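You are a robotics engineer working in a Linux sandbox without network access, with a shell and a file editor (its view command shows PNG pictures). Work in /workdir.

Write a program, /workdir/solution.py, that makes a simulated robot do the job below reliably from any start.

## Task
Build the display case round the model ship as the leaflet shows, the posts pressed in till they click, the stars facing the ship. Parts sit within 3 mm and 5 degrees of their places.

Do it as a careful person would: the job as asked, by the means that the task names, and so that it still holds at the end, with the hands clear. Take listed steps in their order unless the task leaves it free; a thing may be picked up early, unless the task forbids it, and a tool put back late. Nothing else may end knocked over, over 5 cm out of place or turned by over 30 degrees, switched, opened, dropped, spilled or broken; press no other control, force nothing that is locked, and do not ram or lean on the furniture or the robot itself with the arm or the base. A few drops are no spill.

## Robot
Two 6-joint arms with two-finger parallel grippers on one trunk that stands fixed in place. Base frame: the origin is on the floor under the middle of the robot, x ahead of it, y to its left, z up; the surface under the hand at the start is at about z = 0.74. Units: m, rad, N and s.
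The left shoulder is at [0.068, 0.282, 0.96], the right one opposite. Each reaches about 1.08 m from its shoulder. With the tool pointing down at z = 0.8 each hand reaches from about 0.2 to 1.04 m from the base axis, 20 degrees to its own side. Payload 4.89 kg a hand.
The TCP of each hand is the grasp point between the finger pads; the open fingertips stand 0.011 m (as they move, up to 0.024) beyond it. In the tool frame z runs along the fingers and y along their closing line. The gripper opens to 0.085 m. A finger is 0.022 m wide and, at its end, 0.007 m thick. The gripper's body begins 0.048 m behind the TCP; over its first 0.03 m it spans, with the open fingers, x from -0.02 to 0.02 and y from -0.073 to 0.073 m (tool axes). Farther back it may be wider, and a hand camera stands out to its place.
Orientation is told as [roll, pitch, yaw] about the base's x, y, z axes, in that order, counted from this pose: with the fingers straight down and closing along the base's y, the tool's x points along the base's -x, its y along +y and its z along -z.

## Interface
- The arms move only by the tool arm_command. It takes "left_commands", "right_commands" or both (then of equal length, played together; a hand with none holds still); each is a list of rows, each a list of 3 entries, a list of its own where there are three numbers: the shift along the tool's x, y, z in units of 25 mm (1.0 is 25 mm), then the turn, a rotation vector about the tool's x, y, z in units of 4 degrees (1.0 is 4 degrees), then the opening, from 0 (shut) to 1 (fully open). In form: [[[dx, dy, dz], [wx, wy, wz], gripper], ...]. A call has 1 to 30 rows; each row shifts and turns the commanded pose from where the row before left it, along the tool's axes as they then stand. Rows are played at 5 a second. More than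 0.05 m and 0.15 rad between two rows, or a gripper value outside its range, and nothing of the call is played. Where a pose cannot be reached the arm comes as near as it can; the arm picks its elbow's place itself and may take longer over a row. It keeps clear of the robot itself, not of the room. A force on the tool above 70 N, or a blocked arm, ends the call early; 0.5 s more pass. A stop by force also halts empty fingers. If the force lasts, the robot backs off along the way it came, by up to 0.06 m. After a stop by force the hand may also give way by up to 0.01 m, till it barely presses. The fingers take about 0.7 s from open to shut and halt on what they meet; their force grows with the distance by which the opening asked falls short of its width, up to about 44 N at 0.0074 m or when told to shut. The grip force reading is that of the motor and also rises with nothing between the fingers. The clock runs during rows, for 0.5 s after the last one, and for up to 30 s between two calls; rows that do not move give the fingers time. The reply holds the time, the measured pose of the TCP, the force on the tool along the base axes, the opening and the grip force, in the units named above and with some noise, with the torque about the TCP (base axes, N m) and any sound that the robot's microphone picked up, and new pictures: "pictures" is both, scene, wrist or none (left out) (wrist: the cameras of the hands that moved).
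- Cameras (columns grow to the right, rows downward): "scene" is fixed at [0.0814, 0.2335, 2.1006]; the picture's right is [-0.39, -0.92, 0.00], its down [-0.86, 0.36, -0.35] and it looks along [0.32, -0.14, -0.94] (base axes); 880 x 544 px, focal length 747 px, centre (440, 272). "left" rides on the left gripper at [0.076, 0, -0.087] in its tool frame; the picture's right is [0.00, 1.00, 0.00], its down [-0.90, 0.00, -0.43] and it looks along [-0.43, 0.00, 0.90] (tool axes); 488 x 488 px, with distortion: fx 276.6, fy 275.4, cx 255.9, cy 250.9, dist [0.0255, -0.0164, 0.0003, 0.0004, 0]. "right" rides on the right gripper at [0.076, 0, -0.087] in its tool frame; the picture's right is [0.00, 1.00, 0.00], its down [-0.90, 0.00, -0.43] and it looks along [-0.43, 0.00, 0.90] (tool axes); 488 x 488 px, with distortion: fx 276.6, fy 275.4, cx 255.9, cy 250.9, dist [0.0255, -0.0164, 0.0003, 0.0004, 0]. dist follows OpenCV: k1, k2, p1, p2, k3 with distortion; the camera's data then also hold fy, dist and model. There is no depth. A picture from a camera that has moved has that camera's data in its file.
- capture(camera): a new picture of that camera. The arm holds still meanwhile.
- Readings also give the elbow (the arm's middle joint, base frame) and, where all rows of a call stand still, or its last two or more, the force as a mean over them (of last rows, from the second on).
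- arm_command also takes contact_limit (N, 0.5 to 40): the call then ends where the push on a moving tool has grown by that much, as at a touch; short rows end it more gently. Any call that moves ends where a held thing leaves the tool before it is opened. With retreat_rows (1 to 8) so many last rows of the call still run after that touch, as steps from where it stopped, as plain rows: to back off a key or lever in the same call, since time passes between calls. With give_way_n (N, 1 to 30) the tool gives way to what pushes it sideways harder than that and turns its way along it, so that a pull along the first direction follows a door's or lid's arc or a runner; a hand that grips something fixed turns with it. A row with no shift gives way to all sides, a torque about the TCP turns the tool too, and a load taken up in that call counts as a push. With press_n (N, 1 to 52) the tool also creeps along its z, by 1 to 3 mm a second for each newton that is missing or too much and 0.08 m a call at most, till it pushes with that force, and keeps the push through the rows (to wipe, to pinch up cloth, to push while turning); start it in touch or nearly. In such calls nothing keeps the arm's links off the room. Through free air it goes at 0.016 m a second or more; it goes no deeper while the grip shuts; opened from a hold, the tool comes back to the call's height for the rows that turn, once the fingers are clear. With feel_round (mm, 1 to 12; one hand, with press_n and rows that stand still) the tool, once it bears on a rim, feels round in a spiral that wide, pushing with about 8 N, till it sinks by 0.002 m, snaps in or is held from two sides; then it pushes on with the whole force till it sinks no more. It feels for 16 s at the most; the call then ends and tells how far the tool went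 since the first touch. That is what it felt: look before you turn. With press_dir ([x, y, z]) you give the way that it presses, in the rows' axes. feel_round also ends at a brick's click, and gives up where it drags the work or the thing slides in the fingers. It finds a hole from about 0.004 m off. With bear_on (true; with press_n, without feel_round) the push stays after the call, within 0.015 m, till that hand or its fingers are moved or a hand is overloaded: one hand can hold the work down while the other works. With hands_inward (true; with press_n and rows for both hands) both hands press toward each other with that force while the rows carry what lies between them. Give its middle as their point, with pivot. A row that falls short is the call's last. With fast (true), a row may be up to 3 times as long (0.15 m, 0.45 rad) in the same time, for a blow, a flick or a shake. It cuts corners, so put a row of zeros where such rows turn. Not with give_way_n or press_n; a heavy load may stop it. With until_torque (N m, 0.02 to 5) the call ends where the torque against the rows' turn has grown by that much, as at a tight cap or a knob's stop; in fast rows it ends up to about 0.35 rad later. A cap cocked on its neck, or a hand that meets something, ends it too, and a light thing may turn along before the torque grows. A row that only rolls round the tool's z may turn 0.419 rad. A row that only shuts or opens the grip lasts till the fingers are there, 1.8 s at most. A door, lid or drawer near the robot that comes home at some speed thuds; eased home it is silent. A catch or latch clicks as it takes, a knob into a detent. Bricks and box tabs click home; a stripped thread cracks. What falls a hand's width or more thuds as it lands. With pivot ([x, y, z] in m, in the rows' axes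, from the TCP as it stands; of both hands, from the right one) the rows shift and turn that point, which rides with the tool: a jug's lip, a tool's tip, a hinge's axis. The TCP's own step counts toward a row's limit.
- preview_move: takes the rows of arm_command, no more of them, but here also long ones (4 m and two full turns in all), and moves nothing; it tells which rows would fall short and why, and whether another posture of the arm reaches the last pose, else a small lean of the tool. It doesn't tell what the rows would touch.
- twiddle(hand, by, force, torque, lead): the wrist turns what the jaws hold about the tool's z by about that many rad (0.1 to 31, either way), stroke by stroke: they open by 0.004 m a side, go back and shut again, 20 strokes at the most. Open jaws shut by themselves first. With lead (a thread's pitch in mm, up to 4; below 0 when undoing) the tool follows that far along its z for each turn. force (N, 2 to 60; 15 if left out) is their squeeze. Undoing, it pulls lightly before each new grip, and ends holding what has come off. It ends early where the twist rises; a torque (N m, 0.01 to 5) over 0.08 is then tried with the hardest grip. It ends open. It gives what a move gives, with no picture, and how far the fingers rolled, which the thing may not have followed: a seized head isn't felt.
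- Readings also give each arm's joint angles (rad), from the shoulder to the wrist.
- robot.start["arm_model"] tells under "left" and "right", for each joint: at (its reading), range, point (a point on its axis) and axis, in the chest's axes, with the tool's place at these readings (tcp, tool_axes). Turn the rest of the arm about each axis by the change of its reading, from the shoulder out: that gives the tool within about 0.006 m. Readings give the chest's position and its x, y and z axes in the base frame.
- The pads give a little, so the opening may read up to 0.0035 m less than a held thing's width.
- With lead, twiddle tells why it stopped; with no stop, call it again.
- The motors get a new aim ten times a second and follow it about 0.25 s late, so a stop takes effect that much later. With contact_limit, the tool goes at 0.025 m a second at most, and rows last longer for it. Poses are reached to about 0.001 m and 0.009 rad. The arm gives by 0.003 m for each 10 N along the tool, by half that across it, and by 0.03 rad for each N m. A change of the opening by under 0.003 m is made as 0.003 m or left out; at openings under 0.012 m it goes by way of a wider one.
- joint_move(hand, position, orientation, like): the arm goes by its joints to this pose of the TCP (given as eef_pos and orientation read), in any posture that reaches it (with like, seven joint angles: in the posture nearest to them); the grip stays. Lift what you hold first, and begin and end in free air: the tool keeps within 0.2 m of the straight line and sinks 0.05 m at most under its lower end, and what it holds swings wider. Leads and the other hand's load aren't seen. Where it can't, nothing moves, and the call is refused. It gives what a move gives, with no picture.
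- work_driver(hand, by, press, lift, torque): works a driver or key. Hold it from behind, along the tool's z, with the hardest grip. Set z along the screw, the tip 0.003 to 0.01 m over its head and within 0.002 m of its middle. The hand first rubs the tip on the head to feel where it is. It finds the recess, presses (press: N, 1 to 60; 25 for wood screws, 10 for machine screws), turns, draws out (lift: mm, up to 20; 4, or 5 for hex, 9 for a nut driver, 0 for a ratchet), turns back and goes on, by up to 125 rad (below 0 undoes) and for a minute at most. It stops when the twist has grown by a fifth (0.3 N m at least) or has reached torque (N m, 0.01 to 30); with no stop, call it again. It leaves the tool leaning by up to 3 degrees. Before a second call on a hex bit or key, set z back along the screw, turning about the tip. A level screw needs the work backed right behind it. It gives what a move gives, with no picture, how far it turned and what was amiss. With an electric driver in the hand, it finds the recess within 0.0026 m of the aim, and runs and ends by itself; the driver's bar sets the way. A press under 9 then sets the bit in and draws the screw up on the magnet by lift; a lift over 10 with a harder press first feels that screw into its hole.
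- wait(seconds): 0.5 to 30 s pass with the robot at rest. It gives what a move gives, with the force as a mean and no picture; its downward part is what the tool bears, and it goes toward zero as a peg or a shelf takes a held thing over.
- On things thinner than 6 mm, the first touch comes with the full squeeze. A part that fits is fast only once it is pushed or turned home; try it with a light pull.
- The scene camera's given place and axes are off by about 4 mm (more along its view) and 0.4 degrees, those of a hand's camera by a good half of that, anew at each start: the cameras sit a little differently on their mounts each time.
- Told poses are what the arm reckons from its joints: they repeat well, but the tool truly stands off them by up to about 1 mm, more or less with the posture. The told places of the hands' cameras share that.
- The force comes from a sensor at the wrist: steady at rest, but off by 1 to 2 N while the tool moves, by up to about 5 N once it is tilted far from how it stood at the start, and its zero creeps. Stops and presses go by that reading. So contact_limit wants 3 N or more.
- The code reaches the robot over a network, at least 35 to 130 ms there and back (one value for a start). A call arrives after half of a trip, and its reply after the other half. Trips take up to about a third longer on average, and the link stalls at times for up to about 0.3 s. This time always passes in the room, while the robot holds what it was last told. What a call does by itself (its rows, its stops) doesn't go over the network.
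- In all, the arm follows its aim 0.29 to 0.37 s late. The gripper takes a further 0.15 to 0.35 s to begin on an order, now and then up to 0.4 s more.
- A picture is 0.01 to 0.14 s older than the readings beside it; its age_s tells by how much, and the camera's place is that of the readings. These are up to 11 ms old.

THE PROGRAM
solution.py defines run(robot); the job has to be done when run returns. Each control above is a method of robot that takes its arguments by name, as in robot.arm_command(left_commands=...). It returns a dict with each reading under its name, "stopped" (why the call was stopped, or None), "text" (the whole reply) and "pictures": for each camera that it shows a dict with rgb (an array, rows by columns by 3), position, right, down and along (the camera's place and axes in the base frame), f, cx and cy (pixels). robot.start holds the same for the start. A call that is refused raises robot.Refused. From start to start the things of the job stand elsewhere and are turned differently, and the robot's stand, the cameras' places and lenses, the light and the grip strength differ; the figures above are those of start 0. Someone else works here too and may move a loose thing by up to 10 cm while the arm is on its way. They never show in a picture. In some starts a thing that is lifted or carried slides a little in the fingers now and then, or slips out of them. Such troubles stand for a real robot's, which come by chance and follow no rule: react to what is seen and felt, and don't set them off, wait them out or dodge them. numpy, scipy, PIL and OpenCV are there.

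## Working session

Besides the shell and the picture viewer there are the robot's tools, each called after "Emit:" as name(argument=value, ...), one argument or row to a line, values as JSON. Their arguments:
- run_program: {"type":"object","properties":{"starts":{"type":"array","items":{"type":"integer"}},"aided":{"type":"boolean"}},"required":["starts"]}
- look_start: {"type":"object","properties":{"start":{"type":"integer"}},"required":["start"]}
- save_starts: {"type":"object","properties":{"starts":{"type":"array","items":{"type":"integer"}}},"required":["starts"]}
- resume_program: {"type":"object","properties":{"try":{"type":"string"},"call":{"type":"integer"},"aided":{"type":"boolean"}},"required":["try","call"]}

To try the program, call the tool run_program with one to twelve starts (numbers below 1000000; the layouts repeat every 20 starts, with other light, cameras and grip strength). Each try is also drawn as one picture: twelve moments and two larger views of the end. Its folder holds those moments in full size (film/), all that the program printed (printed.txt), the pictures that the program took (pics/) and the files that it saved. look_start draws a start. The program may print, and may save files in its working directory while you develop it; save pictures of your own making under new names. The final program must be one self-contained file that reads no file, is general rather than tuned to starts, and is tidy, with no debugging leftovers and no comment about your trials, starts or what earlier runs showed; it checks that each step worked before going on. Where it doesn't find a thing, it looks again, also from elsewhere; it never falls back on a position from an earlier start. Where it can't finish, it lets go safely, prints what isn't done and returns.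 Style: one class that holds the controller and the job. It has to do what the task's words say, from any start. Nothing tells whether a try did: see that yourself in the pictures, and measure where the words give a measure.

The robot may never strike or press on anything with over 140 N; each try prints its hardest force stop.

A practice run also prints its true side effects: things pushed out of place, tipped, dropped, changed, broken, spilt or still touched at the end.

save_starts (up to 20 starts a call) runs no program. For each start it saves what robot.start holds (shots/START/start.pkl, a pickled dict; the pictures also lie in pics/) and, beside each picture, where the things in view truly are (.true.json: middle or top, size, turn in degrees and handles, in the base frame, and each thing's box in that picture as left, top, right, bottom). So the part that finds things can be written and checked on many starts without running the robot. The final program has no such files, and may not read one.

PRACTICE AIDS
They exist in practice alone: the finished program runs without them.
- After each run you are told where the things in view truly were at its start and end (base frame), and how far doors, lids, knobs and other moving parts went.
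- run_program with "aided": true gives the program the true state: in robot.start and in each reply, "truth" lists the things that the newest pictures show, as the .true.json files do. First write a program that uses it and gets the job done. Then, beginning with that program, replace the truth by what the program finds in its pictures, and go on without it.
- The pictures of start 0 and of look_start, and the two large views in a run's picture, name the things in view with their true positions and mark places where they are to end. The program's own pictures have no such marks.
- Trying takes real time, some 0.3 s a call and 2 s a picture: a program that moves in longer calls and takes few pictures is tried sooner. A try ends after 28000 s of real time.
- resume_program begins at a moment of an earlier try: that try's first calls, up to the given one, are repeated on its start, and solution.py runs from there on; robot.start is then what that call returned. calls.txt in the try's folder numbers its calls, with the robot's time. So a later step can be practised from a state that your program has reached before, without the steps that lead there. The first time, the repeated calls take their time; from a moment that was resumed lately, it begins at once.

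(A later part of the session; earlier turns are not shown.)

```bash
cd /workdir/dev; cat src/20_see.py src/40_find.py
```

```text
    # ----- Pictures and model fitting -----

    @staticmethod
    def told_camera(picture):
        T = np.eye(4)
        T[:3, :3] = Rotation.from_matrix(np.c_[picture['right'], picture['down'], picture['along']]).as_matrix()
        T[:3, 3] = picture['position']
        return T

    def carrier(self, camera):
        return self.tool(camera) if camera in HANDS else HERE

    def view_of(self, camera, picture):
        view = dict(camera=camera, carrier=self.carrier(camera), rgb=picture['rgb'].astype(np.float32), screens=[],
                    focal=np.array([picture['f'], picture.get('fy', picture['f'])]),
                    centre=np.array([picture['cx'], picture['cy']]), dist=np.array(picture.get('dist', np.zeros(5))))
        r, g, b = np.log(cv2.GaussianBlur(view['rgb'], (0, 0), 0.7) + 10).transpose(2, 0, 1)
        view.update(green=np.minimum(g - r - 0.15, g - b + 0.15) / 0.15, red=(r - np.maximum(g, b) - 0.7) / 0.4,
                    blue=(b - np.maximum(r, g) - 0.28) / 0.25, warm=r - b)
        if camera in HANDS:
            view['screens'].append((gripper_model(round(self.width(camera) / MM), False), view['carrier']))
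        return view

    def look(self, camera=None):
        """A picture from the working hand once it has come to rest, or from another camera."""
        if camera:
            return self.view_of(camera, self.robot.capture(camera=camera)['pictures'][camera])
        self.command(self.rest(2), pictures='wrist')
        return self.view_of(self.hand, self.reading['pictures'].get(self.hand)
                            or self.robot.capture(camera=self.hand)['pictures'][self.hand])

    def camera(self, view):
        return view['carrier'] @ self.mount[view['camera']]

    @staticmethod
    def pixels(view, local):
        depth = np.maximum(local[..., 2], 0.005)
        x, y = np.clip(local[..., 0] / depth, -1.5, 1.5), np.clip(local[..., 1] / depth, -1.5, 1.5)
        k1, k2, p1, p2, k3 = view['dist']
        r2 = x * x + y * y
        gain = 1 + r2 * (k1 + r2 * (k2 + r2 * k3))
        bent = np.stack([x * gain + 2 * p1 * x * y + p2 * (r2 + 2 * x * x),
                         y * gain + p1 * (r2 + 2 * y * y) + 2 * p2 * x * y], -1)
        return bent * view['focal'] + view['centre']

    def project(self, view, points):
        return self.pixels(view, apply(inv(self.camera(view)), points))

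    def sample(self, view, image, points):
        """The values of an image made from the view at points of the room; zero outside it."""
        uv = np.rint(self.project(view, points)).astype(int) + 1
        padded = np.pad(image, [(1, 1), (1, 1)] + [(0, 0)] * (image.ndim - 2))
        return padded[np.clip(uv[..., 1], 0, len(padded) - 1), np.clip(uv[..., 0], 0, padded.shape[1] - 1)]

    def in_sight(self, view, points, screens=()):
        """Which points are inside the picture and behind none of the screens (model, pose)."""
        uv = self.project(view, points)
        free = np.all((uv > 3) & (uv < np.array(view['rgb'].shape[1::-1]) - 4), axis=-1)
        eye = self.camera(view)[None, :3, 3]
        for shape, T in [*view['screens'], *screens]:
            free[free] = ~pierced(shape['opaque'], apply(inv(T), points[free]), apply(inv(T), eye))
        return free

    def edges(self, view, shape, T, screens, pivot, reach):
        """A model's visible edge pieces: how sharply the picture changes across each, within reach pixels,
        and how far each moves in the picture as the model moves about the pivot or the camera on its mount."""
        camera = self.camera(view)
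        to_eye = apply(inv(T), camera[:3, 3]) - shape['mid']
        to_eye /= norm(to_eye, axis=1, keepdims=True)
        n1, n2 = shape['n1'], shape['n2']
        face1, face2 = (to_eye * n1).sum(1) >= 0, (to_eye * n2).sum(1) >= 0
        keep = np.where((n1 * n2).sum(1) > 0.85, face1 != face2, face1 | face2)
        probe = shape['mid'] + 0.15 * MM * (n1 + n2) + 0.5 * MM * to_eye
        probes = apply(T, probe[keep] + np.array([0.8, 0, -0.8])[:, None, None] * shape['half'][keep])
        keep[keep] = self.in_sight(view, probes, screens).all(0)
        local = apply(inv(camera) @ T, shape['mid'][keep])
        along = shape['half'][keep] @ (inv(camera) @ T)[:3, :3].T
        tangent = (self.pixels(view, local + along) - self.pixels(view, local - along)) / 2
        length = norm(tangent, axis=1)
        local, tangent, length = (a[length > 0.8] for a in (local, tangent, length))
        if not len(local):
            return None
        uv, normal = self.pixels(view, local), tangent[:, ::-1] * [1, -1] / length[:, None]
        grid = (uv[:, None, None] + np.linspace(-0.8, 0.8, 7)[:, None, None] * tangent[:, None, None]
                + np.arange(-reach - 1, reach + 1.1, 0.5)[:, None] * normal[:, None, None])
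        colour = cv2.remap(view['rgb'], grid.reshape(len(uv), -1, 2).astype(np.float32), None, cv2.INTER_LINEAR,
                           borderMode=cv2.BORDER_REPLICATE).reshape(len(uv), 7, -1, 3).mean(1)
        change = (colour[:, 4:] + colour[:, 3:-1] - colour[:, 1:-3] - colour[:, :-4]) / 2
        pull = np.stack([((self.pixels(view, local + 1e-5 * e) - uv) * normal).sum(1) / 1e-5 for e in np.eye(3)], 1)
        to_pivot = inv(pivot) @ camera
        arm, turned = apply(to_pivot, local), pull @ to_pivot[:3, :3].T
        return dict(sharp=norm(change @ shape['channels'], axis=-1), weight=np.minimum(length / 4, 1),
                    moves=np.c_[turned, np.cross(arm, turned), -pull, -np.cross(local, pull)], uv=uv, tangent=tangent)

    def gather(self, views, group, T, screens, pivot, reach):
        members = [(shape, T @ within) for shape, within in group]
        found = [self.edges(view, *member, [*members, *screens], pivot, reach) for view in views for member in members]
        found = [e for e in found if e]
        return {key: np.concatenate([e[key] for e in found]) for key in found[0]} if found else None

    @staticmethod
    def peaks(sharp, width):
        """Offset (pixels) and height of the likeliest edge in each profile."""
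        left, here, right = sharp[:, :-2], sharp[:, 1:-1], sharp[:, 2:]
        offset = (np.arange(here.shape[1]) - here.shape[1] // 2
                  + 0.5 * (right - left) / np.maximum(2 * here - left - right, 1e-6)) / 2
        merit = np.where((here >= left) & (here > right), np.sqrt(here) * np.exp(-0.5 * (offset / width) ** 2), 0)
        best = np.arange(len(sharp)), merit.argmax(1)
        return np.where(merit[best] > 0, offset[best], 9), np.where(merit[best] > 0, here[best], 0)

    def support(self, group, T, views, screens):
        """The share of a group's visible edges that the pictures bear out."""
        e = self.gather(views, group, T, screens, T, 12)
        if e is None:
            return 0.0
        miss, height = self.peaks(e['sharp'], 1.0)
        grain = np.quantile(e['sharp'], 0.25)
        return e['weight'] @ ((np.abs(miss) < 1.1) & (height > max(0.5, 2.8 * grain))) / (e['weight'].sum() + 2)

    def fit(self, group, guess, views, spread, screens=(), pivot=None, mount_spread=(0,) * 6):
        """Moves a group [(model, pose in the group)] till its edges lie on those of the pictures.

        spread tells how far the guess may be off, in mm along and degrees about the pivot's axes; with
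        mount_spread the camera's mount is fitted too. Returns the pose and its support.
        """
        sigma = np.r_[spread * MM_DEG, mount_spread * MM_DEG]
        offset = HERE if pivot is None else inv(guess) @ pivot
        T, state = guess, np.zeros(12)
        for scales, width in (((1, 0.5, 0.25, 0.1), 0), ((0.5, 0.2, 0.08), 0), ((), 1.5), ((), 1), ((), 0.7), ((), 0.7)):
            e = self.gather(views, group, T, screens, T @ offset, 24 if scales else 4)
            if e is None:
                return guess, 0.0
            moves, change = e['moves'] * sigma, np.zeros(12)
            merit = e['sharp'] / (e['sharp'] + 1) * e['weight'][:, None] / e['weight'].sum()
            for scale in scales:
                trials = change + np.r_[np.zeros((1, 12)), self.random.normal(0, scale, (500, 12))] * (sigma > 0)
                columns = np.clip(np.rint(2 * trials @ moves.T + 48), 0, 96).astype(int)
                score = merit[np.arange(len(merit)), columns].sum(1) - 0.004 * ((state + trials) ** 2).sum(1)
                change = trials[score.argmax()]
            if width:
                miss, height = self.peaks(e['sharp'], width)
                trust = 2 * e['weight'] * height ** 2 / (height ** 2 + 1)
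                for _ in range(5):
                    w = trust / (1 + ((miss - moves @ change) / (0.6 * width)) ** 2) ** 2
                    change = np.linalg.solve(moves.T * w @ moves + np.eye(12), moves.T @ (w * miss) - state)
            state += change
            T = T @ offset @ step((change * sigma)[:6]) @ inv(offset)
            self.mount[views[0]['camera']] = self.mount[views[0]['camera']] @ step((change * sigma)[6:])
        return T, self.support(group, T, views, screens)

    def things(self, *leave_out):
        """(model, pose) of all that has been found and isn't in the hand."""
        return [(SHAPES[name], T) for name, T in self.at.items() if name not in leave_out]

    def screens(self, *leave_out):
        held = self.held and self.held not in leave_out
        return self.things(*leave_out) + ([(SHAPES[self.held], self.held_pose())] if held else [])

    def fit_thing(self, name, guess, views, spread, pivot=None):
        return self.fit([(SHAPES[name], HERE)], guess, views, spread, self.screens(name), pivot)

    # ----- Finding things by colour -----

    def tint(self, views, colour, points):
        """How clearly any of the views shows a colour at points of the room, from 0 to 1."""
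        return np.clip(np.max([self.sample(view, view[colour], points) for view in views], axis=0), 0, 1)

    def ground(self, points):
        """The points let down onto the table, the board or the plinth, as far as these are known."""
        points = np.array(points, float)
        points[..., 2] = self.at['board'][2, 3] - 0.009 if 'board' in self.at else TABLE
        for name, half in (('board', (0.15, 0.42)), ('plinth', (0.072, 0.102))):
            if name in self.at:
                over = np.all(np.abs(apply(inv(self.at[name]), points)[..., :2]) < half, axis=-1)
                points[..., 2] = np.where(over, self.at[name][2, 3], points[..., 2])
        return points

    def scan(self, views, spots, grid):
        """The level pose on the grid at which coloured spots best match the views, and its score."""
        maps = {(colour, z): cv2.GaussianBlur(self.tint(views, colour, grid + [0, 0, z * MM]), (0, 0), 1)
                for colour, z in {(colour, place[2]) for colour, _, place in spots}}
        best = HERE, 0.0
        for yaw in np.arange(-180, 180, 6) * DEG:
            cells = np.rint(apply(pose(yaw=yaw), [place for *_, place in spots])[:, :2] * MM / CELL).astype(int)
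            score = sum(weight * np.roll(maps[colour, place[2]], -cell, (0, 1))
                        for (colour, weight, place), cell in zip(spots, cells))
            if score.max() > best[1]:
                best = pose(*grid.reshape(-1, 3)[score.argmax()], yaw), score.max()
        return best

    def find_board(self, views):
        """The board is the green oblong."""
        grid = GRID + [0, 0, TABLE + 0.009]
        mat = cv2.morphologyEx(np.uint8(self.tint(views, 'green', grid) > 0.5), cv2.MORPH_OPEN, np.ones((7, 7))) > 0
        if not mat.any():
            return None
        centre, size, turn = cv2.minAreaRect(np.float32(grid[mat][:, :2]))
        guess = pose(*centre, TABLE + 0.009, ((turn + 90 * (size[0] > size[1]) + 90) % 180 - 90) * DEG)
        close = [view for view in views if view['camera'] in HANDS]
        board, support = self.fit([(BOARD, HERE)], guess, close, (7, 7, 3, 0, 0, 1))
        return board if norm(np.sort(size) - [0.288, 0.828]) < 0.06 and support > 0.45 else None

    def find_plinth(self, views):
        """The plinth is the oblong hole in the green; its x points to the back, like the board's."""
        plinth, score = self.scan(views, PLINTH_SPOTS, GRID + [0, 0, self.at['board'][2, 3] + 0.024])
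        return plinth @ pose(yaw=np.pi * (plinth[:, 0] @ self.at['board'][:, 0] < 0)) if score > 0.75 else None

    def find_ship(self, views):
        ship, score = self.scan(views, SHIP_SPOTS, self.ground(GRID))
        return ship if score > 0.6 else None

    def orient_stars(self, T, views):
        """Turns the starry panel so that its planet is where the views show it, or else is hidden from them."""
        def merit(T):
            planet = apply(T, PLANET)
            facing = [view for view in views if apply(inv(T), self.camera(view)[:3, 3])[0] < -0.04
                      and self.in_sight(view, planet, self.screens('starry panel')).all()]
            return np.sign(self.tint(facing, 'warm', planet)[0] - 0.3) if facing else 0
        return max((T @ turn for turn in PANEL_TURNS), key=merit)

    # ----- Finding a fallen part by its straight edges -----

    @staticmethod
    def direction(run):
        return np.rint(np.arctan2(run[..., 1], run[..., 0]) * 12 / np.pi).astype(int) % 12

    def marked(self, view, uv):
        """The mean of a view's marks under polylines given in pixels."""
        u, v = np.moveaxis(np.rint((uv[..., 1:, :] + uv[..., :-1, :]) / 2).astype(int), -1, 0)
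        _, rows, columns = view['marks'].shape
        marks = view['marks'][self.direction(np.diff(uv, axis=-2)), np.clip(v, 0, rows - 1), np.clip(u, 0, columns - 1)]
        return marks.mean(tuple(range(1, marks.ndim))) / 2

    def evidence(self, views, polylines):
        """How well polylines of the room lie on edges that nothing known accounts for, from -0.5 to 1."""
        return np.mean([self.marked(view, self.project(view, polylines)) for view in views], axis=0)

    def mark_lines(self, view):
        """Marks in a view, by direction, the straight edges that nothing known accounts for; gives rays to their ends."""
        r, g, b = np.log(cv2.GaussianBlur(view['rgb'], (0, 0), 0.6) + 10).transpose(2, 0, 1)
        detector = cv2.createLineSegmentDetector(cv2.LSD_REFINE_STD, 0.6, 0.6, 1.0)
        found = [detector.detect(np.uint8(np.clip(image, 0, 255)))[0]
                 for image in (38 * (r + b) - 170, 128 + 100 * (r - g), 128 + 100 * (r - b))]
        ends = np.concatenate([lines.reshape(-1, 2, 2) for lines in found if lines is not None])
        ends = ends[norm(ends[:, 1] - ends[:, 0], axis=1) > 12]
        known = self.gather([view], self.obstacles(), HERE, (), HERE, 1)
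        known = np.stack([known['uv'] - known['tangent'], known['uv'] + known['tangent']], 1) if known else ends[:0]
        marks = view['marks'] = np.full((12, *r.shape), -1, np.int8)
        for lines, value, thickness in ((ends, 1, 5), (ends, 2, 2), (known, 0, 6)):
            for (start, end), k in zip(np.rint(lines).astype(int), self.direction(lines[:, 1] - lines[:, 0])):
                for near in (k - 1, k, k + 1):
                    cv2.line(marks[near % 12], start, end, value, thickness)
        for shape, T in view['screens'] + [(LEAFLET, self.at['board'])]:
            for corners, layer in itertools.product(shape['solids'], marks):
                outline = self.project(view, apply(T, np.multiply(corners, MM)))
                cv2.fillConvexPoly(layer, cv2.convexHull(np.int32(outline)), 0)
        marks[:, [0, -1]] = marks[:, :, [0, -1]] = 0
        new = self.marked(view, np.linspace(ends[:, 0], ends[:, 1], 6, axis=1)) > 0.5
        lens = np.r_[np.c_[np.diag(view['focal']), view['centre']], [[0, 0, 1]]]
        rays = cv2.convertPointsToHomogeneous(cv2.undistortPoints(ends.reshape(-1, 1, 2), lens, view['dist']))
        return rays.reshape(-1, 2, 3)[new] @ self.camera(view)[:3, :3].T

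    def new_lines(self, views):
        """Straight edges of the room, as pairs of ends, that several views show and nothing known accounts for."""
        lines, merit = [], []
        for (rays, eye), (other_rays, other_eye) in itertools.permutations(
                [(self.mark_lines(view), self.camera(view)[:3, 3]) for view in views], 2):
            normals = np.cross(other_rays[:, 0], other_rays[:, 1])
            depth = (normals @ (other_eye - eye))[:, None, None] / np.einsum('bk,aek->bae', normals, rays)
            ends = (eye + depth[..., None] * rays).reshape(-1, 2, 3)
            length, height = norm(ends[:, 1] - ends[:, 0], axis=1), (ends - self.ground(ends))[..., 2]
            keep = (length > 0.025) & (length < 0.2) & (height.min(1) > -0.005) & (height.max(1) < 0.17)
            lines += list(ends[keep])
            merit += list(self.evidence(views, np.linspace(*ends[keep].swapaxes(0, 1), 8, axis=1)) * length[keep] ** 0.5)
        if not lines:
            return lines
        lines = np.array(lines)[np.argsort(merit)[::-1][:20000]]
        run = (lines[:, 1] - lines[:, 0]) / norm(lines[:, 1] - lines[:, 0], axis=1, keepdims=True)
        moment = np.cross(lines[:, 0] - np.median(lines[:200, 0], axis=0), run)
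        features = run[:, :, None] * np.c_[0.05 * run, moment][:, None]  # the same for all pieces of one line
        return lines[distinct(features.reshape(-1, 18), 0.005, 30)]

    def boxes_along(self, lines, half, count=10000):
        """Random poses of a box's middle that lay one of its long edges on one of the lines."""
        ends = self.random.choice(lines, count)
        run = (ends[:, 1] - ends[:, 0]) * self.random.choice((1, -1), (count, 1))
        side = np.cross(run, self.random.normal(size=(count, 3)))
        axis, each = self.random.choice(np.flatnonzero(half > 0.02), count), np.arange(count)
        poses, spot = np.tile(HERE, (count, 1, 1)), np.tile(np.r_[half, 0], (count, 1))
        for k, direction in enumerate((run, side, np.cross(run, side))):
            poses[each, :3, (axis + k) % 3] = direction / norm(direction, axis=1, keepdims=True)
        spot[each, axis] = self.random.uniform(-1, 1, count) * (np.maximum(half[axis] - norm(run, axis=1) / 2, 0) + 0.004)
        poses[:, :3, 3] = ends.mean(1) - np.einsum('nij,nj->ni', poses[:, :3], spot)
        return poses

    def ranked(self, poses, wires, views):
        """The poses that keep some polylines above the ground, those with the most evidence first."""
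        points = wires @ poses[:, None, :3, :3].swapaxes(2, 3) + poses[:, None, None, :3, 3]
        above = (self.ground(points) - points)[..., 2].max((1, 2)) < 0.006
        return poses[above][np.argsort(-self.evidence(views, points[above]))]

    def find_fallen(self, name, views):
        """Lays a part's box along new edges and shakes the best poses into place; then fits the part to those,
        to its place and to its stand."""
        views, part = views[-len(STATIONS):], PARTS[name]
        half = np.array(part['body']) * MM
        middle = pose(z=half[2])
        wires = np.unique([(np.roll((0, *corner), k) * (half > 0.002) + np.outer(np.linspace(-1, 1, 7), np.eye(3)[k])) * half
                           for k in np.flatnonzero(half > 0.02) for corner in CORNERS], axis=0)
        lines = self.new_lines(views)
        if not len(lines):
            return None
        poses = np.concatenate([self.ranked(self.boxes_along(lines, half), wires, views)[:500] for _ in range(6)])
        for shake in (3, 2, 1, 0.5, 0):
            poses = self.ranked(poses, wires, views)[:3000]
            extent = poses[:, :3, :3] * half ** 2 @ poses[:, :3, :3].swapaxes(1, 2) / (2 * half.max())
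            poses = poses[distinct(np.c_[poses[:, :3, 3], extent.reshape(-1, 9)], 0.007, 60 if shake else 6)]
            if shake:
                noise = self.random.normal(0, shake * MM, (100 * len(poses), 6))
                noise[:, 3:] /= np.sqrt(half @ half - half ** 2)
                poses = np.r_[poses, poses.repeat(100, 0) @ step(noise)]
        guesses = [*poses @ inv(middle), self.place_of(name)]
        guesses += [self.fit_thing(name, self.stand_of(name) @ pose(y=y), views, np.multiply(part['loose'], 4))[0]
                    for y in (-0.016, 0, 0.016)]
        fits = [self.refit(name, guess, views, 3) for guess in guesses]
        T, support = max(fits, key=lambda fit: fit[1] + self.evidence(views, apply(fit[0] @ middle, wires)[None])[0])
        return T if support > 0.55 else None

    def refit(self, name, guess, views, rounds):
        """Fits a part that may lie any way round a rough pose; all but the ship are also tried upside down."""
        middle = pose(z=PARTS[name]['body'][2] * MM if name != 'ship' else 0.015)
        over = middle @ pose(roll=np.pi) @ inv(middle)
        spread = (6, 6, 6, 8, 8, 5) if name == 'ship' else (2, 2, 4, 2, 2, 10) if name in POSTS else (2,) * 6
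        best = guess, 0.0
        for k in range(rounds):
            T = best[0] @ over if k % 2 and name != 'ship' else best[0]
            best = max(best, self.fit_thing(name, T, views, spread, T @ middle), key=lambda fit: fit[1])
        return best

    # ----- Looking about -----

    def look_round(self, place, height, stations):
        """Views of a place from those stations that the hand can get to."""
        x, y = np.clip(place[:2], (0.4, -0.45), (0.84, 0.42))
        if not self.held:
            self.use('left' if y > 0.1 else 'right' if y < -0.1 else self.hand)
        views = []
        for dx, dy, yaw in stations:
            for higher in (0, 0.03, 0.06, 0.1):
                tool = pose(x + dx, y + dy, height + higher + 0.1 * bool(self.held), yaw * DEG) @ DOWN
                if self.is_clear([tool], FULL_OPENING, 0.01) and self.in_reach(self.hand, [shifted(tool, z=0.02), tool]):
                    self.travel(tool)
                    self.set_opening(0.0 if self.held else FULL_OPENING)
                    views.append(self.look())
                    break
        return views

    def search(self, name, find, views):
        """Runs a finder on the views and, till it succeeds, on more of them from other places."""
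        places = list(LOOKOUTS)
        while len(views) < 3 or (found := find(views)) is None:
            if not places:
                raise RuntimeError(f'the {name} is nowhere to be seen')
            views = views[-18:] + self.look_round(places.pop(0), OVERHEAD, STATIONS)
        return found

    def calibrate(self, hand):
        """Feels the plinth's height, then fits the hand's camera to views of the plinth from several sides."""
        self.use(hand)
        self.travel(self.at['plinth'] @ pose(z=0.16) @ DOWN)
        rim = [(PLINTH_RIM, HERE)]
        self.at['plinth'], support = self.fit(rim, self.at['plinth'], [self.look()], (9, 9, 0, 0, 0, 3),
                                              mount_spread=(0, 0, 7, 0, 0, 0))
        if support < 0.7:
            raise RuntimeError('the plinth is not where it was')
        self.move(self.at['plinth'] @ pose(z=0.026) @ DOWN)
        if not self.rise(-0.03, stride=0.002, touch=3):
            raise RuntimeError('the fingers did not meet the plinth')
        error = self.at['plinth'][2, 3] + fingertips(FULL_OPENING) - self.tool()[2, 3]
        self.level[hand] += error
        self.aim[hand] = shifted(self.aim[hand], z=error)
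        views = []
        for height, yaw in ((0.075, 0), (0.11, 70), (0.11, -70), (0.16, 0)):
            self.move(self.at['plinth'] @ pose(z=height, yaw=yaw * DEG) @ DOWN)
            views.append(self.look())
        for size in (3, 1):
            self.at['plinth'], support = self.fit(rim, self.at['plinth'], views, (size, size, 0, 0, 0, 0.6),
                                                  mount_spread=size * np.repeat([1, 0.13], 3))
        if support < 0.8:
            raise RuntimeError('the views of the plinth disagree')
        return views

    def sort_panels(self, views):
        """Tells the panels in the racks apart by their length and by whether the mat shows through them."""
        racks = [self.at['board'] @ rack for rack in RACKS]
        face = np.array([(0, y, z) for y in (-40, -20, 0, 20, 40) for z in (40, 60, 80)]) * MM
        merit = np.zeros((len(PANELS), len(racks)))
        for (i, name), (j, rack) in itertools.product(enumerate(PANELS), enumerate(racks)):
            support = self.fit([(SHAPES[name], HERE)], rack, views, PARTS[name]['loose'], self.things(*PANELS))[1]
            green = self.tint(views, 'green', apply(rack, face)).mean()
            merit[i, j] = support + (1 - green if name == 'starry panel' else green)
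        for i, j in zip(*linear_sum_assignment(-merit)):
            self.stand[PANELS[i]] = RACKS[j]

    def survey(self):
        """Finds all things and calibrates both cameras."""
        self.at.clear()
        self.use('right')
        self.travel(PARKED['right'])
        overview = [self.look(camera) for camera in ('scene', *HANDS)]
        self.at['board'] = self.search('board', self.find_board, overview)
        self.at['plinth'] = self.search('plinth', self.find_plinth, overview)
        self.calibrate('right')
        views = self.calibrate('left')
        board = self.at['board'] = self.fit_thing('board', self.at['board'], views, (3, 3, 0, 0, 0, 0.5))[0]
        for shift, yaw in ((pose(-0.02, 0.225, 0.19), 0), (pose(0, 0.225, 0.14), -90)):
            self.travel(board @ shift @ pose(yaw=yaw * DEG) @ DOWN)
            views.append(self.look())
        self.stand = dict(zip(['ship', *POSTS, 'cover'], [FORECOURT, *HOLDERS, RAILS]))
        self.sort_panels(views)
        self.at.update({name: self.stand_of(name) for name in PARTS if name != 'ship'})
        self.at['starry panel'] = self.orient_stars(self.at['starry panel'], views)
        self.at['ship'] = self.search('ship', self.find_ship, overview)

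    def set_plinth(self, plinth):
        """Notes the plinth's pose; the parts that are in go with it."""
        self.at['plinth'] = plinth
        self.at.update({name: self.place_of(name) for name in self.home})

    def follow_plinth(self, view, pivot):
        """Fits the plinth anew, with the posts that are in."""
        posts = [name for name in POSTS if name in self.home]
        group = [(PLINTH_RIM, HERE)] + [(POST, PARTS[name]['place']) for name in posts]
        plinth, support = self.fit(group, self.at['plinth'], [view], (2, 2, 0, 0, 0, 1), self.screens('plinth', *posts), pivot)
        if support < 0.45:
            self.lost['plinth'] = self.at['plinth']
            raise RuntimeError('the plinth is not where it was')
        self.set_plinth(plinth)

    def locate(self, name, views, loose):
        """Fits a part near where it is thought to be; the newest view has to bear that out."""
        guesses = [self.at[name] @ step(self.random.normal(0, loose) * MM_DEG * k) for k in (0, 0, 1, 1)]
        if name == 'ship' and name not in self.home and len(views) == 1 and self.find_ship(views) is not None:
            guesses += [self.find_ship(views)] * 2
        T, support = max((self.fit_thing(name, guess, views, loose) for guess in guesses), key=lambda fit: fit[1])
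        if self.support([(SHAPES[name], HERE)], T, views[-1:], self.screens(name)) < 0.45:
            self.lose(name, 'is not where it was')
        self.at[name] = T

    def find_base_again(self, views):
        """Searches for the board and the plinth; the parts that wait on the board go with it."""
        board, plinth = self.at['board'], self.at['plinth']
        overview = views + [self.look('scene')]
        self.at['board'] = at_height(self.search('board', self.find_board, overview), board[2, 3])
        self.at.update({name: self.at['board'] @ inv(board) @ self.at[name] for name in PARTS if name in self.at})
        guess = at_height(self.search('plinth', self.find_plinth, overview), plinth[2, 3])
        views = self.look_round(guess[:, 3], OVERHEAD, CLOSE_STATIONS)
        self.set_plinth(self.fit([(PLINTH_RIM, HERE)], guess, views, (5, 5, 0, 0, 0, 3))[0])

    def find_again(self, name):
        """Searches for a thing, first round where it was last, and has a close look at it."""
        last = self.lost[name]
        views = self.look_round(last[:, 3], OVERHEAD, STATIONS)
        if name == 'plinth':
            self.find_base_again(views)
        else:
            self.at.pop(name, None)
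            finder = self.find_ship if name == 'ship' else functools.partial(self.find_fallen, name)
            self.at[name] = self.search(name, finder, views)
            corners = apply(self.at[name], SHAPES[name]['wires'])
            close = self.look_round(corners.mean((0, 1)), corners[..., 2].max() + 0.05, CLOSE_STATIONS)
            guesses = self.at.pop(name), finder(views + close)
            views = self.sightings[name] = close if len(close) > 1 else close + views
            T = max((self.refit(name, T, views, 6) for T in guesses if T is not None), key=lambda fit: fit[1])[0]
            if name in PANELS:
                T = max((T @ turn for turn in PANEL_TURNS), key=lambda U: np.trace(inv(last) @ U))
            self.at[name] = self.orient_stars(T, views) if name == 'starry panel' else T
        del self.lost[name]
```

```bash
cd /workdir/dev; cat build.sh ed.py w_log.py w_run.py w_drop.py w_planC.py pl.py; ls; ls ../runs ../runs/019
```

```text
#!/bin/bash
# usage: build.sh [dev tail files...]  -> solution.py ; always also dev/prog.py (plain)
cd /workdir
python3 - "$@" <<'P'
import sys,glob
parts=[open(f).read().rstrip('\n') for f in sorted(glob.glob('dev/src/*.py'))]
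src='\n\n'.join(parts)+'\n'
open('dev/prog.py','w').write(src)
if sys.argv[1:]!=['-']:
    open('solution.py','w').write(src+''.join('\n\n'+open(f).read() for f in sys.argv[1:]))
P
import glob
def rep(*pairs):
    files={f:open(f).read() for f in sorted(glob.glob('/workdir/dev/src/*.py'))}
    for a,b in zip(pairs[::2],pairs[1::2]):
        hits=[f for f,s in files.items() for _ in range(s.count(a))]
        assert len(hits)==1,(len(hits),a)
        files[hits[0]]=files[hits[0]].replace(a,b)
    for f,s in files.items(): open(f,'w').write(s)
import pickle, time, traceback
TN = {'ship': 'model ship', 'post': 'corner post', 'cover': 'clear cover'}
def kind(name): return name.split()[-1]
def tname(name): return TN.get(kind(name)) or {'starry panel': name, 'front panel': 'long clear panel'}.get(name, 'short clear panel')
def F(a): return '[' + ' '.join(f'{x:.1f}' for x in np.ravel(a)) + ']'
def TW(T): return F(twist_of(T) / MM_DEG)
class Tap:
    def __init__(s, robot): s.robot = robot; s.owner = None; s.calls = 0
    def __getattr__(s, k):
        f = getattr(s.robot, k)
        if k in ('start', 'Refused'): return f
        def g(**kw):
            r = f(**kw); s.calls += 1
            if s.owner: s.owner.note(r)
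            return r
        return g
class Dev(CaseBuilder):
    rel = None; tobj = None; LOG = None
    def __init__(s, robot):
        s.n = 0; s.truth = {}
        super().__init__(robot); s.note(robot.start)
    def note(s, r):
        for t in r.get('truth', []): t['seen'] = s.n
        new = r.get('truth', [])
        for n in {t['name'] for t in new}:
            L = s.truth.setdefault(n, []); mx = {'corner post': 4, 'short clear panel': 2}.get(n, 1); N = [t for t in new if t['name'] == n]
            for t in N:
                if len(L) < mx and all(norm(np.subtract(o['centre'], t['centre'])) > 0.02 for o in L): L.append(dict(t))
            free, used = set(range(len(L))), set()
            for d, i, j in sorted((norm(np.subtract(o['centre'], t['centre'])), i, j) for i, o in enumerate(L) for j, t in enumerate(N)):
                if i in free and j not in used: free.remove(i); used.add(j); L[i].update(N[j])
    def view_of(s, camera, picture):
        v = super().view_of(camera, picture); s.n += 1; v['n'] = s.n
        d = {k: x for k, x in v.items() if k not in ('rgb', 'screens', 'green', 'red', 'blue', 'warm')}
        d.update(rgb=picture['rgb'], mount=dict(s.mount), at=dict(s.at), held=s.held, grasp=s.grasp, hand=s.hand, width=s.width(camera) if camera in HANDS else 0,
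                 truth=[dict(t) for L in s.truth.values() for t in L], t=s.reading['t'], lost=dict(s.lost), home=set(s.home), done=set(s.done), stand=dict(s.stand), level=dict(s.level),
                 calls=s.robot.calls, aim=dict(s.aim), opening=dict(s.opening), reading={k: x for k, x in s.reading.items() if k not in ('pictures', 'truth', 'text', 'arm_model')}, tries=s.tries)
        pickle.dump(d, open(f'v{s.n:03d}.pkl', 'wb')); return v
    def say(s, *a):
        if s.LOG is None: s.LOG = open('log.txt', 'w')
        print(f"{s.reading['t']:6.1f} c{s.robot.calls} v{s.n}", *a, file=s.LOG, flush=True)
    def centre(s, name, T):
        sh = SHAPES[name]; return apply(shifted(T, z=-s.level[s.hand]), (sh['low'] + sh['high']) / 2)
    def true_of(s, name, T):
        L = s.truth.get(tname(name)); c = s.centre(name, T)
        return min(L, key=lambda t: norm(c - t['centre'])) if L else None
    def err(s, name, T):
        t = s.true_of(name, T)
        if not t: return ''
        per = {'ship': 360, 'post': 90}.get(kind(name), 180); y = np.arctan2(T[1, 0], T[0, 0]) / DEG - t['yaw'] - (180 if name == 'ship' else 90)
        return f"err {F((s.centre(name, T) - t['centre']) / MM)} yaw {(y + per / 2) % per - per / 2:.1f} tilt {np.arccos(np.clip(T[2, 2], -1, 1)) / DEG:.1f}/{t['tilt']}"
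    def q(s, name, T, views): return 'q %.2f' % s.support([(SHAPES[name], HERE)], T, views, s.screens(name))
    def att(s): return f'{s.hand} lean {F(lean(s.tool())[:2] / DEG)} yaw {heading(s.tool()) / DEG:.0f}'
    def fit(s, group, guess, views, spread, *a, **k):
        T, q = super().fit(group, guess, views, spread, *a, **k); s.lastq = q; return T, q
    def command(s, rows, **o):
        try: return super().command(rows, **o)
        finally:
            r = s.reading
            if r.get('heard') or (r['stopped'] and 'as was asked' not in r['stopped']): s.say('  heard', r.get('heard'), r['stopped'], 'tcp', F(s.tool()[:3, 3] / MM))
            if s.held and s.truth:
                if s.tobj is None: s.tobj = s.true_of(s.held, s.held_pose()); s.rel = None
                t = s.tobj; rel = apply(inv(shifted(s.tool(), z=-s.level[s.hand])), t['centre']) / MM
                if t['seen'] == s.n:
                    if s.rel is not None and np.abs(rel - s.rel).max() > 2.2: s.say('  **SLIDE', s.held, F(rel - s.rel), 'z', F(s.tool()[2, 3] / MM), o); s.rel = rel
                    if s.rel is None: s.rel = rel
            else: s.tobj = None
    def calibrate(s, hand):
        M = s.mount[hand]; v = super().calibrate(hand); s.say('calibrated', hand, 'q %.2f' % s.lastq, 'level', F(s.level[hand] / MM), 'plinth', F((s.at['plinth'][:3, 3] - [0, 0, s.level[hand]]) / MM), 'mount', TW(inv(M) @ s.mount[hand])); return v
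    def survey(s):
        super().survey(); s.say('panels', [(round(s.stand[n][0, 3] / MM), TW(inv(s.stand_of(n)) @ s.at[n])) for n in PANELS])
    def locate(s, name, views, *a):
        G = s.at[name]
        try: super().locate(name, views, *a)
        finally:
            T = s.at.get(name, G); s.say('locate', name, s.q(name, T, views[-1:]), 'moved', TW(inv(G) @ T), s.err(name, T))
    def fetch(s, name):
        s.say('== fetch', name); super().fetch(name); s.say('fetched', name, 'w', F(s.width() / MM), 'F', s.reading[s.hand + '_gripper_force'], s.att(), 'hold', F(inv(s.grasp)[:3, 3] / MM), s.err(name, s.held_pose()))
    def follow_plinth(s, view, pivot):
        G = s.at['plinth']
        try: super().follow_plinth(view, pivot)
        finally: s.say('plinth q %.2f' % s.lastq, 'moved', TW(inv(pivot) @ s.at['plinth'] @ inv(G) @ pivot))
    def hover_over(s, T):
        G = s.grasp; view = super().hover_over(T)
        s.say('in hand', s.q(s.held, s.held_pose(), [view]), s.att(), 'slid', TW(inv(G) @ s.grasp), s.err(s.held, s.held_pose())); return view
    def lower_into(s, T, feel):
        ok = super().lower_into(T, feel); s.say("lowered", feel, TW(inv(T) @ s.held_pose()), 'F', s.reading[s.hand + '_wrist_force']); return ok
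    def find_again(s, name):
        if name in PARTS and s.truth: s.say('LOST', name, [(t['centre'], t['yaw'], t['tilt']) for t in s.truth[tname(name)]])
        super().find_again(name)
        if name in PARTS: s.say('FOUND', name, s.q(name, s.at[name], s.sightings[name]), len(s.sightings[name]), 'views, on board', TW(inv(s.at['board']) @ s.at[name]), s.err(name, s.at[name]))
    def press(s, force, *a, **k):
        super().press(force, *a, **k); s.say('press', force, k or '', F(s.tool()[:3, 3] / MM), s.reading[s.hand + '_wrist_force'], s.clicked)
    def let_go(s, T):
        s.say('let go', TW(inv(T) @ s.held_pose())); super().let_go(T)
    def persist(s, action):
        def act():
            try: action()
            except (RuntimeError, s.robot.Refused) as e: s.say('!!', e); raise
        return super().persist(act)
def run(robot):
    tap = Tap(robot); c = Dev(tap); tap.owner = c; c.build()
import zlib
class Drop(Dev):
    """lets chosen parts fall at a random moment of the carry"""
    plan = {}; left = None; last = None
    def fetch(s, name):
        s.left = None; super().fetch(name); s.left = s.plan.pop(name, None)
    def move(s, *corners, **k):
        if s.held and s.left is not None and norm((corners[-1] @ s.grasp - s.at['plinth'])[:2, 3]) < 0.15:
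            poses = [s.aim[s.hand]] + line([s.aim[s.hand], *corners], 0.035, 0.12)
            n = int(round(s.left * (len(poses) - 1))); poses = poses[:n + 3]
            steps = [twist_of(inv(a) @ b) for a, b in zip(poses, poses[1:])] + [np.zeros(6)] * (n + 5 - len(poses))
            rows = [[(t[:3] / 0.025).tolist(), (t[3:] / (4 * DEG)).tolist(), 0.0 if i < n - 1 else (PARTS[s.held]['width'] + 0.005) / FULL_OPENING] for i, t in enumerate(steps)]
            for i in range(0, len(rows), 30): s.reading = s.robot.arm_command(**{s.hand + '_commands': rows[i:i + 30]})
            s.aim[s.hand] = poses[-1]; name = s.held; s.at[name] = s.held_pose(); s.held = None; s.say('DROP', name, 'share %.2f' % s.left, 'at', F(apply(inv(s.at['board']), apply(poses[min(n, len(poses) - 1)] @ s.grasp, STILL)) / MM)); s.left = None
            s.opening[s.hand] = 0.04; s.lose(name, 'was dropped (forced)')
        return super().move(*corners, **k)
    def undone(s):
        u = super().undone()
        return u if s.last is None or s.last in u or s.held else []
def run(robot):
    tap = Tap(robot); c = Drop(tap); tap.owner = c
    rng = np.random.default_rng(zlib.crc32(robot.start['pictures']['scene']['rgb'].tobytes()))
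    c.plan, c.last = make_plan(rng); c.build()
def make_plan(rng):
    plan = {n: rng.uniform(0.15, 1.0) for n in rng.permutation(POSTS)[:2]}
    plan['cover'] = rng.uniform(0.25, 1.0)
    return plan, None
from off import *
import collections, time
def restore(run,n,cls=CaseBuilder):
    d=load(f'{run}/v{n:03d}.pkl'); s=int(run.rsplit('start',1)[1])
    class R: start=load(f'/workdir/shots/{s%20}/start.pkl')
    c=cls(R); c.reading=d['reading']
    for k in ('mount','at','held','grasp','hand','lost','home','done','stand','level','aim','opening','tries'): setattr(c,k,d[k])
    return c,d
def why(c,hand,name,tool,backs):
    tools=[tool,*(tool@pose(*b) for b in [(0,0,-.02),(0,0,-.05),*backs])]
    names=[*c.at,'table','leaflet']
    g=gripper_model(round(PARTS[name]['opening']/MM),True)
    for i,t in enumerate(tools):
        hit=[n for n,o in zip(names,c.obstacles()) if collide((g,t),o,.5*MM)]
        if hit: return f'hit{i}:'+hit[0]
    return 'ok' if c.in_reach(hand,[tool,shifted(tool,z=c.hover(name)),*tools[2:]]) else 'reach'
def refound(c,run,n,name):
    views=[getview(c,f'{run}/v{k:03d}.pkl',False) for k in range(n-3,n+1)]
    c.at[name]=c.refit(name,c.at[name],views,8)[0]
if __name__=='__main__':
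  for s,n,name in [(140,42,'back left post'),(142,63,'front right post'),(146,30,'back left post'),(149,66,'front left post'),(154,50,'back left post')]:
    run=sdir(s); c,d=restore(run,n); refound(c,run,n,name); part=PARTS[name]; costs,hs=part['holds']; both=c.targets(name); hand=part['hand']
    print('---',s,fmt(tw(inv(c.at['board'])@c.at[name])[:3]),'axis',np.round(c.at[name][:3,2],2))
    for k,(cost,h) in enumerate(zip(costs,hs)):
        for turn in part['turns']:
            t=c.at[name]@turn@h
            if effort(t)<65 and k<39 and k//13!=1:
                w=why(c,hand,name,t,part['looks'])
                print(k,'pitch',(k%13)*15-90,'lean %.0f'%(norm(lean(t))/DEG),'yaw %.0f'%(heading(t)/DEG),w,*([[why(c,hand,name,T@h,()) for T in tg[:4]] for tg in both] if w=='ok' else ()))
base.py
build.sh
e1.py
e2.py
e3.py
e4.py
e5.py
ed.py
f1.py
f13.txt
f14.txt
f2.py
f3.py
f4.py
found_013.pkl
found_014.pkl
geo.py
m0.txt
m1.txt
mock.py
models.py
o13.txt
o14.txt
off.py
pl.py
prog.py
refine.py
show.py
showdrops.py
src
src_v1
src_v2
t1.py
t2.py
t3.py
t4.py
t5.py
t6.py
t7.py
t8.py
tools.py
vis.py
w_collect.py
w_drop.py
w_log.py
w_planA.py
w_planB.py
w_planC.py
w_run.py
../runs:
002_start2
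003_start0
004_start0
005_start0
006_start0
007_start0
008_start1
008_start14
008_start16
008_start2
008_start7
008_start9
009_start20
009_start21
009_start22
009_start23
009_start24
009_start25
009_start26
009_start27
009_start28
009_start29
010_start30
010_start31
010_start32
010_start33
010_start34
010_start35
010_start36
010_start37
010_start38
010_start39
011_start41
011_start45
011_start51
011_start52
012_start43
012_start44
012_start47
012_start48
012_start52
012_start55
012_start57
012_start59
012_start62
012_start65
012_start66
012_start70
013_start100
013_start101
013_start102
013_start103
013_start106
013_start107
013_start109
013_start110
013_start113
013_start114
013_start116
013_start118
014_start120
014_start121
014_start122
014_start126
014_start127
014_start129
014_start130
014_start133
014_start134
014_start136
015_start1
015_start102
015_start62
015_start65
016_start140
016_start141
016_start142
016_start143
016_start146
016_start147
016_start149
016_start150
016_start153
016_start154
017_start203
017_start204
017_start205
017_start206
017_start208
017_start210
017_start211
017_start212
017_start213
017_start215
017_start217
017_start219
018_start160
018_start161
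018_start162
018_start166
018_start167
018_start169
018_start170
018_start173
018_start174
018_start176
019_start140
019_start142
019_start143
019_start146
019_start149
019_start154
019_start180
019_start181
019_start187
019_start190ls: cannot access '../runs/019': No such file or directory
```

```bash
cd /workdir/dev; ./build.sh; cp -r src src_v3; for s in 154 180 149; do echo "=== $s"; tail -n 32 ../runs/019_start$s/log.txt | cut -c1-220; done
```

```text
=== 154
 546.9 c252 v62 !! the arm fell short
 546.9 c252 v62 == fetch front right post
 548.2 c253 v62 !! the arm fell short
 548.2 c253 v62 == fetch front right post
 549.4 c254 v62 !! the arm fell short
 549.4 c254 v62 == fetch front right post
 556.2 c256 v63 locate front right post q 0.90 moved [-1.0 -0.4 -0.5 -0.3 -0.1 -1.3] err [-0.3 0.1 0.5] yaw 3.2 tilt 90.0/90
 557.8 c257 v63 !! the arm fell short
 557.8 c257 v63 == fetch front right post
 560.0 c259 v63 !! the arm fell short
 560.0 c259 v63 == fetch front right post
 562.8 c261 v64 locate front right post q 0.93 moved [0.1 0.2 0.1 0.1 0.7 1.3] err [-0.4 0.2 -0.1] yaw 36.7 tilt 90.7/90
 567.0 c263 v64 !! the arm fell short
 567.0 c263 v64 == fetch front right post
 569.1 c264 v64 !! the arm fell short
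 569.1 c264 v64 == fetch front right post
 573.5 c266 v65 locate front right post q 0.95 moved [-0.5 -0.2 0.0 0.1 -0.0 -1.3] err [-0.1 0.2 0.4] yaw 32.5 tilt 90.6/90
 574.9 c267 v65 !! the arm fell short
 575.9 c268 v65 !! the arm fell short
 576.9 c269 v65 !! the arm fell short
 577.9 c270 v65 !! the arm fell short
 579.0 c271 v65 !! the arm fell short
 580.0 c272 v65 !! the arm fell short
 581.2 c273 v65 !! the arm fell short
 582.2 c274 v65 !! the arm fell short
 583.2 c275 v65 !! the arm fell short
 584.2 c276 v65 !! the arm fell short
 585.2 c277 v65 !! the arm fell short
 586.2 c278 v65 !! the arm fell short
 587.2 c279 v65 !! the arm fell short
 588.3 c280 v65 !! the arm fell short
 589.3 c281 v65 !! the arm fell short
=== 180
 371.7 c154 v46 !! no clear way
 371.7 c154 v46 !! no clear way
 371.7 c154 v46 !! no clear way
 371.7 c154 v46 !! no clear way
 371.7 c154 v46 !! no clear way
 371.7 c154 v46 !! no clear way
 371.7 c154 v46 !! no clear way
 371.7 c154 v46 !! no clear way
 371.7 c154 v46 !! no clear way
 371.7 c154 v46 !! no clear way
 371.7 c154 v46 !! no clear way
 371.7 c154 v46 !! no clear way
 371.7 c154 v46 !! no clear way
 371.7 c154 v46 !! no clear way
 371.7 c154 v46 !! no clear way
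 371.7 c154 v46 !! no clear way
 371.7 c154 v46 !! no clear way
 371.7 c154 v46 !! no clear way
 371.7 c154 v46 !! no clear way
 371.7 c154 v46 !! no clear way
 371.7 c154 v46 !! no clear way
 371.7 c154 v46 !! no clear way
 371.7 c154 v46 !! no clear way
 371.7 c154 v46 !! no clear way
 371.7 c154 v46 !! no clear way
 371.7 c154 v46 !! no clear way
 371.7 c154 v46 !! no clear way
 371.7 c154 v46 !! no clear way
 371.7 c154 v46 !! no clear way
 371.7 c154 v46 !! no clear way
 371.7 c154 v46 !! no clear way
 371.7 c154 v46 !! no clear way
=== 149
 564.9 c228 v85 LOST front left post [([0.829, 0.086, 0.817], -90.0, 0), ([0.692, -0.05, 0.757], -151.0, 90), ([0.678, -0.285, 0.808], -90.0, 0), ([0.678, -0.345, 0.808], -90.0, 0)]
 626.1 c248 v95 FOUND front left post q 0.91 4 views, on board [-86.9 -93.0 8.6 -1.9 -127.4 -126.9] err [0.1 0.3 -0.0] yaw -29.7 tilt 90.2/90
 626.1 c248 v95 == fetch front left post
 626.1 c248 v95 !! the front left post lies where no hand can take it
 626.1 c248 v95 LOST front left post [([0.829, 0.086, 0.817], -90.0, 0), ([0.692, -0.05, 0.757], -151.0, 90), ([0.678, -0.285, 0.808], -90.0, 0), ([0.678, -0.345, 0.808], -90.0, 0)]
 687.0 c268 v105 FOUND front left post q 0.90 4 views, on board [-86.9 -93.0 8.3 -70.2 -68.6 -69.2] err [0.1 0.3 -0.2] yaw -13.7 tilt 90.2/90
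 687.0 c268 v105 == fetch front left post
 687.0 c268 v105 !! the front left post lies where no hand can take it
 687.0 c268 v105 LOST front left post [([0.829, 0.086, 0.817], -90.0, 0), ([0.692, -0.05, 0.757], -151.0, 90), ([0.678, -0.285, 0.808], -90.0, 0), ([0.678, -0.345, 0.808], -90.0, 0)]
 748.9 c288 v115 FOUND front left post q 0.89 4 views, on board [-86.6 -93.0 8.0 -0.9 126.2 126.2] err [0.3 0.3 -0.4] yaw -29.6 tilt 90.0/90
 748.9 c288 v115 == fetch front left post
 748.9 c288 v115 !! the front left post lies where no hand can take it
 748.9 c288 v115 LOST front left post [([0.829, 0.086, 0.817], -90.0, 0), ([0.692, -0.05, 0.757], -151.0, 90), ([0.678, -0.285, 0.808], -90.0, 0), ([0.678, -0.345, 0.808], -90.0, 0)]
 809.9 c308 v125 FOUND front left post q 0.88 4 views, on board [-86.9 -92.8 8.5 1.4 127.5 126.7] err [0.1 0.4 -0.2] yaw -29.7 tilt 90.4/90
 809.9 c308 v125 == fetch front left post
 809.9 c308 v125 !! the front left post lies where no hand can take it
 809.9 c308 v125 LOST front left post [([0.829, 0.086, 0.817], -90.0, 0), ([0.692, -0.05, 0.757], -151.0, 90), ([0.678, -0.285, 0.808], -90.0, 0), ([0.678, -0.345, 0.808], -90.0, 0)]
 870.8 c328 v135 FOUND front left post q 0.90 4 views, on board [-87.0 -93.0 8.3 1.4 127.5 126.6] err [0.1 0.3 -0.4] yaw -29.8 tilt 90.4/90
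 870.8 c328 v135 == fetch front left post
 870.8 c328 v135 !! the front left post lies where no hand can take it
 870.8 c328 v135 LOST front left post [([0.829, 0.086, 0.817], -90.0, 0), ([0.692, -0.05, 0.757], -151.0, 90), ([0.678, -0.285, 0.808], -90.0, 0), ([0.678, -0.345, 0.808], -90.0, 0)]
 931.9 c348 v145 FOUND front left post q 0.80 4 views, on board [-85.6 -93.2 7.8 -89.9 -5.8 -6.9] err [1.4 0.1 -0.6] yaw -29.6 tilt 90.0/90
 931.9 c348 v145 == fetch front left post
 931.9 c348 v145 !! the front left post lies where no hand can take it
 931.9 c348 v145 LOST front left post [([0.829, 0.086, 0.817], -90.0, 0), ([0.692, -0.05, 0.757], -151.0, 90), ([0.678, -0.285, 0.808], -90.0, 0), ([0.678, -0.345, 0.808], -90.0, 0)]
 992.8 c368 v155 FOUND front left post q 0.89 4 views, on board [-86.7 -93.0 8.2 -69.2 -70.1 -70.8] err [0.3 0.3 -0.3] yaw -33.4 tilt 90.1/90
 992.8 c368 v155 == fetch front left post
 992.8 c368 v155 !! the front left post lies where no hand can take it
 992.8 c368 v155 LOST front left post [([0.829, 0.086, 0.817], -90.0, 0), ([0.692, -0.05, 0.757], -151.0, 90), ([0.678, -0.285, 0.808], -90.0, 0), ([0.678, -0.345, 0.808], -90.0, 0)]
1053.4 c388 v165 FOUND front left post q 0.90 4 views, on board [-86.7 -92.7 8.0 -70.3 -68.4 -69.0] err [0.2 0.6 -0.5] yaw -21.8 tilt 90.1/90
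1053.4 c388 v165 == fetch front left post
1053.4 c388 v165 !! the front left post lies where no hand can take it
```

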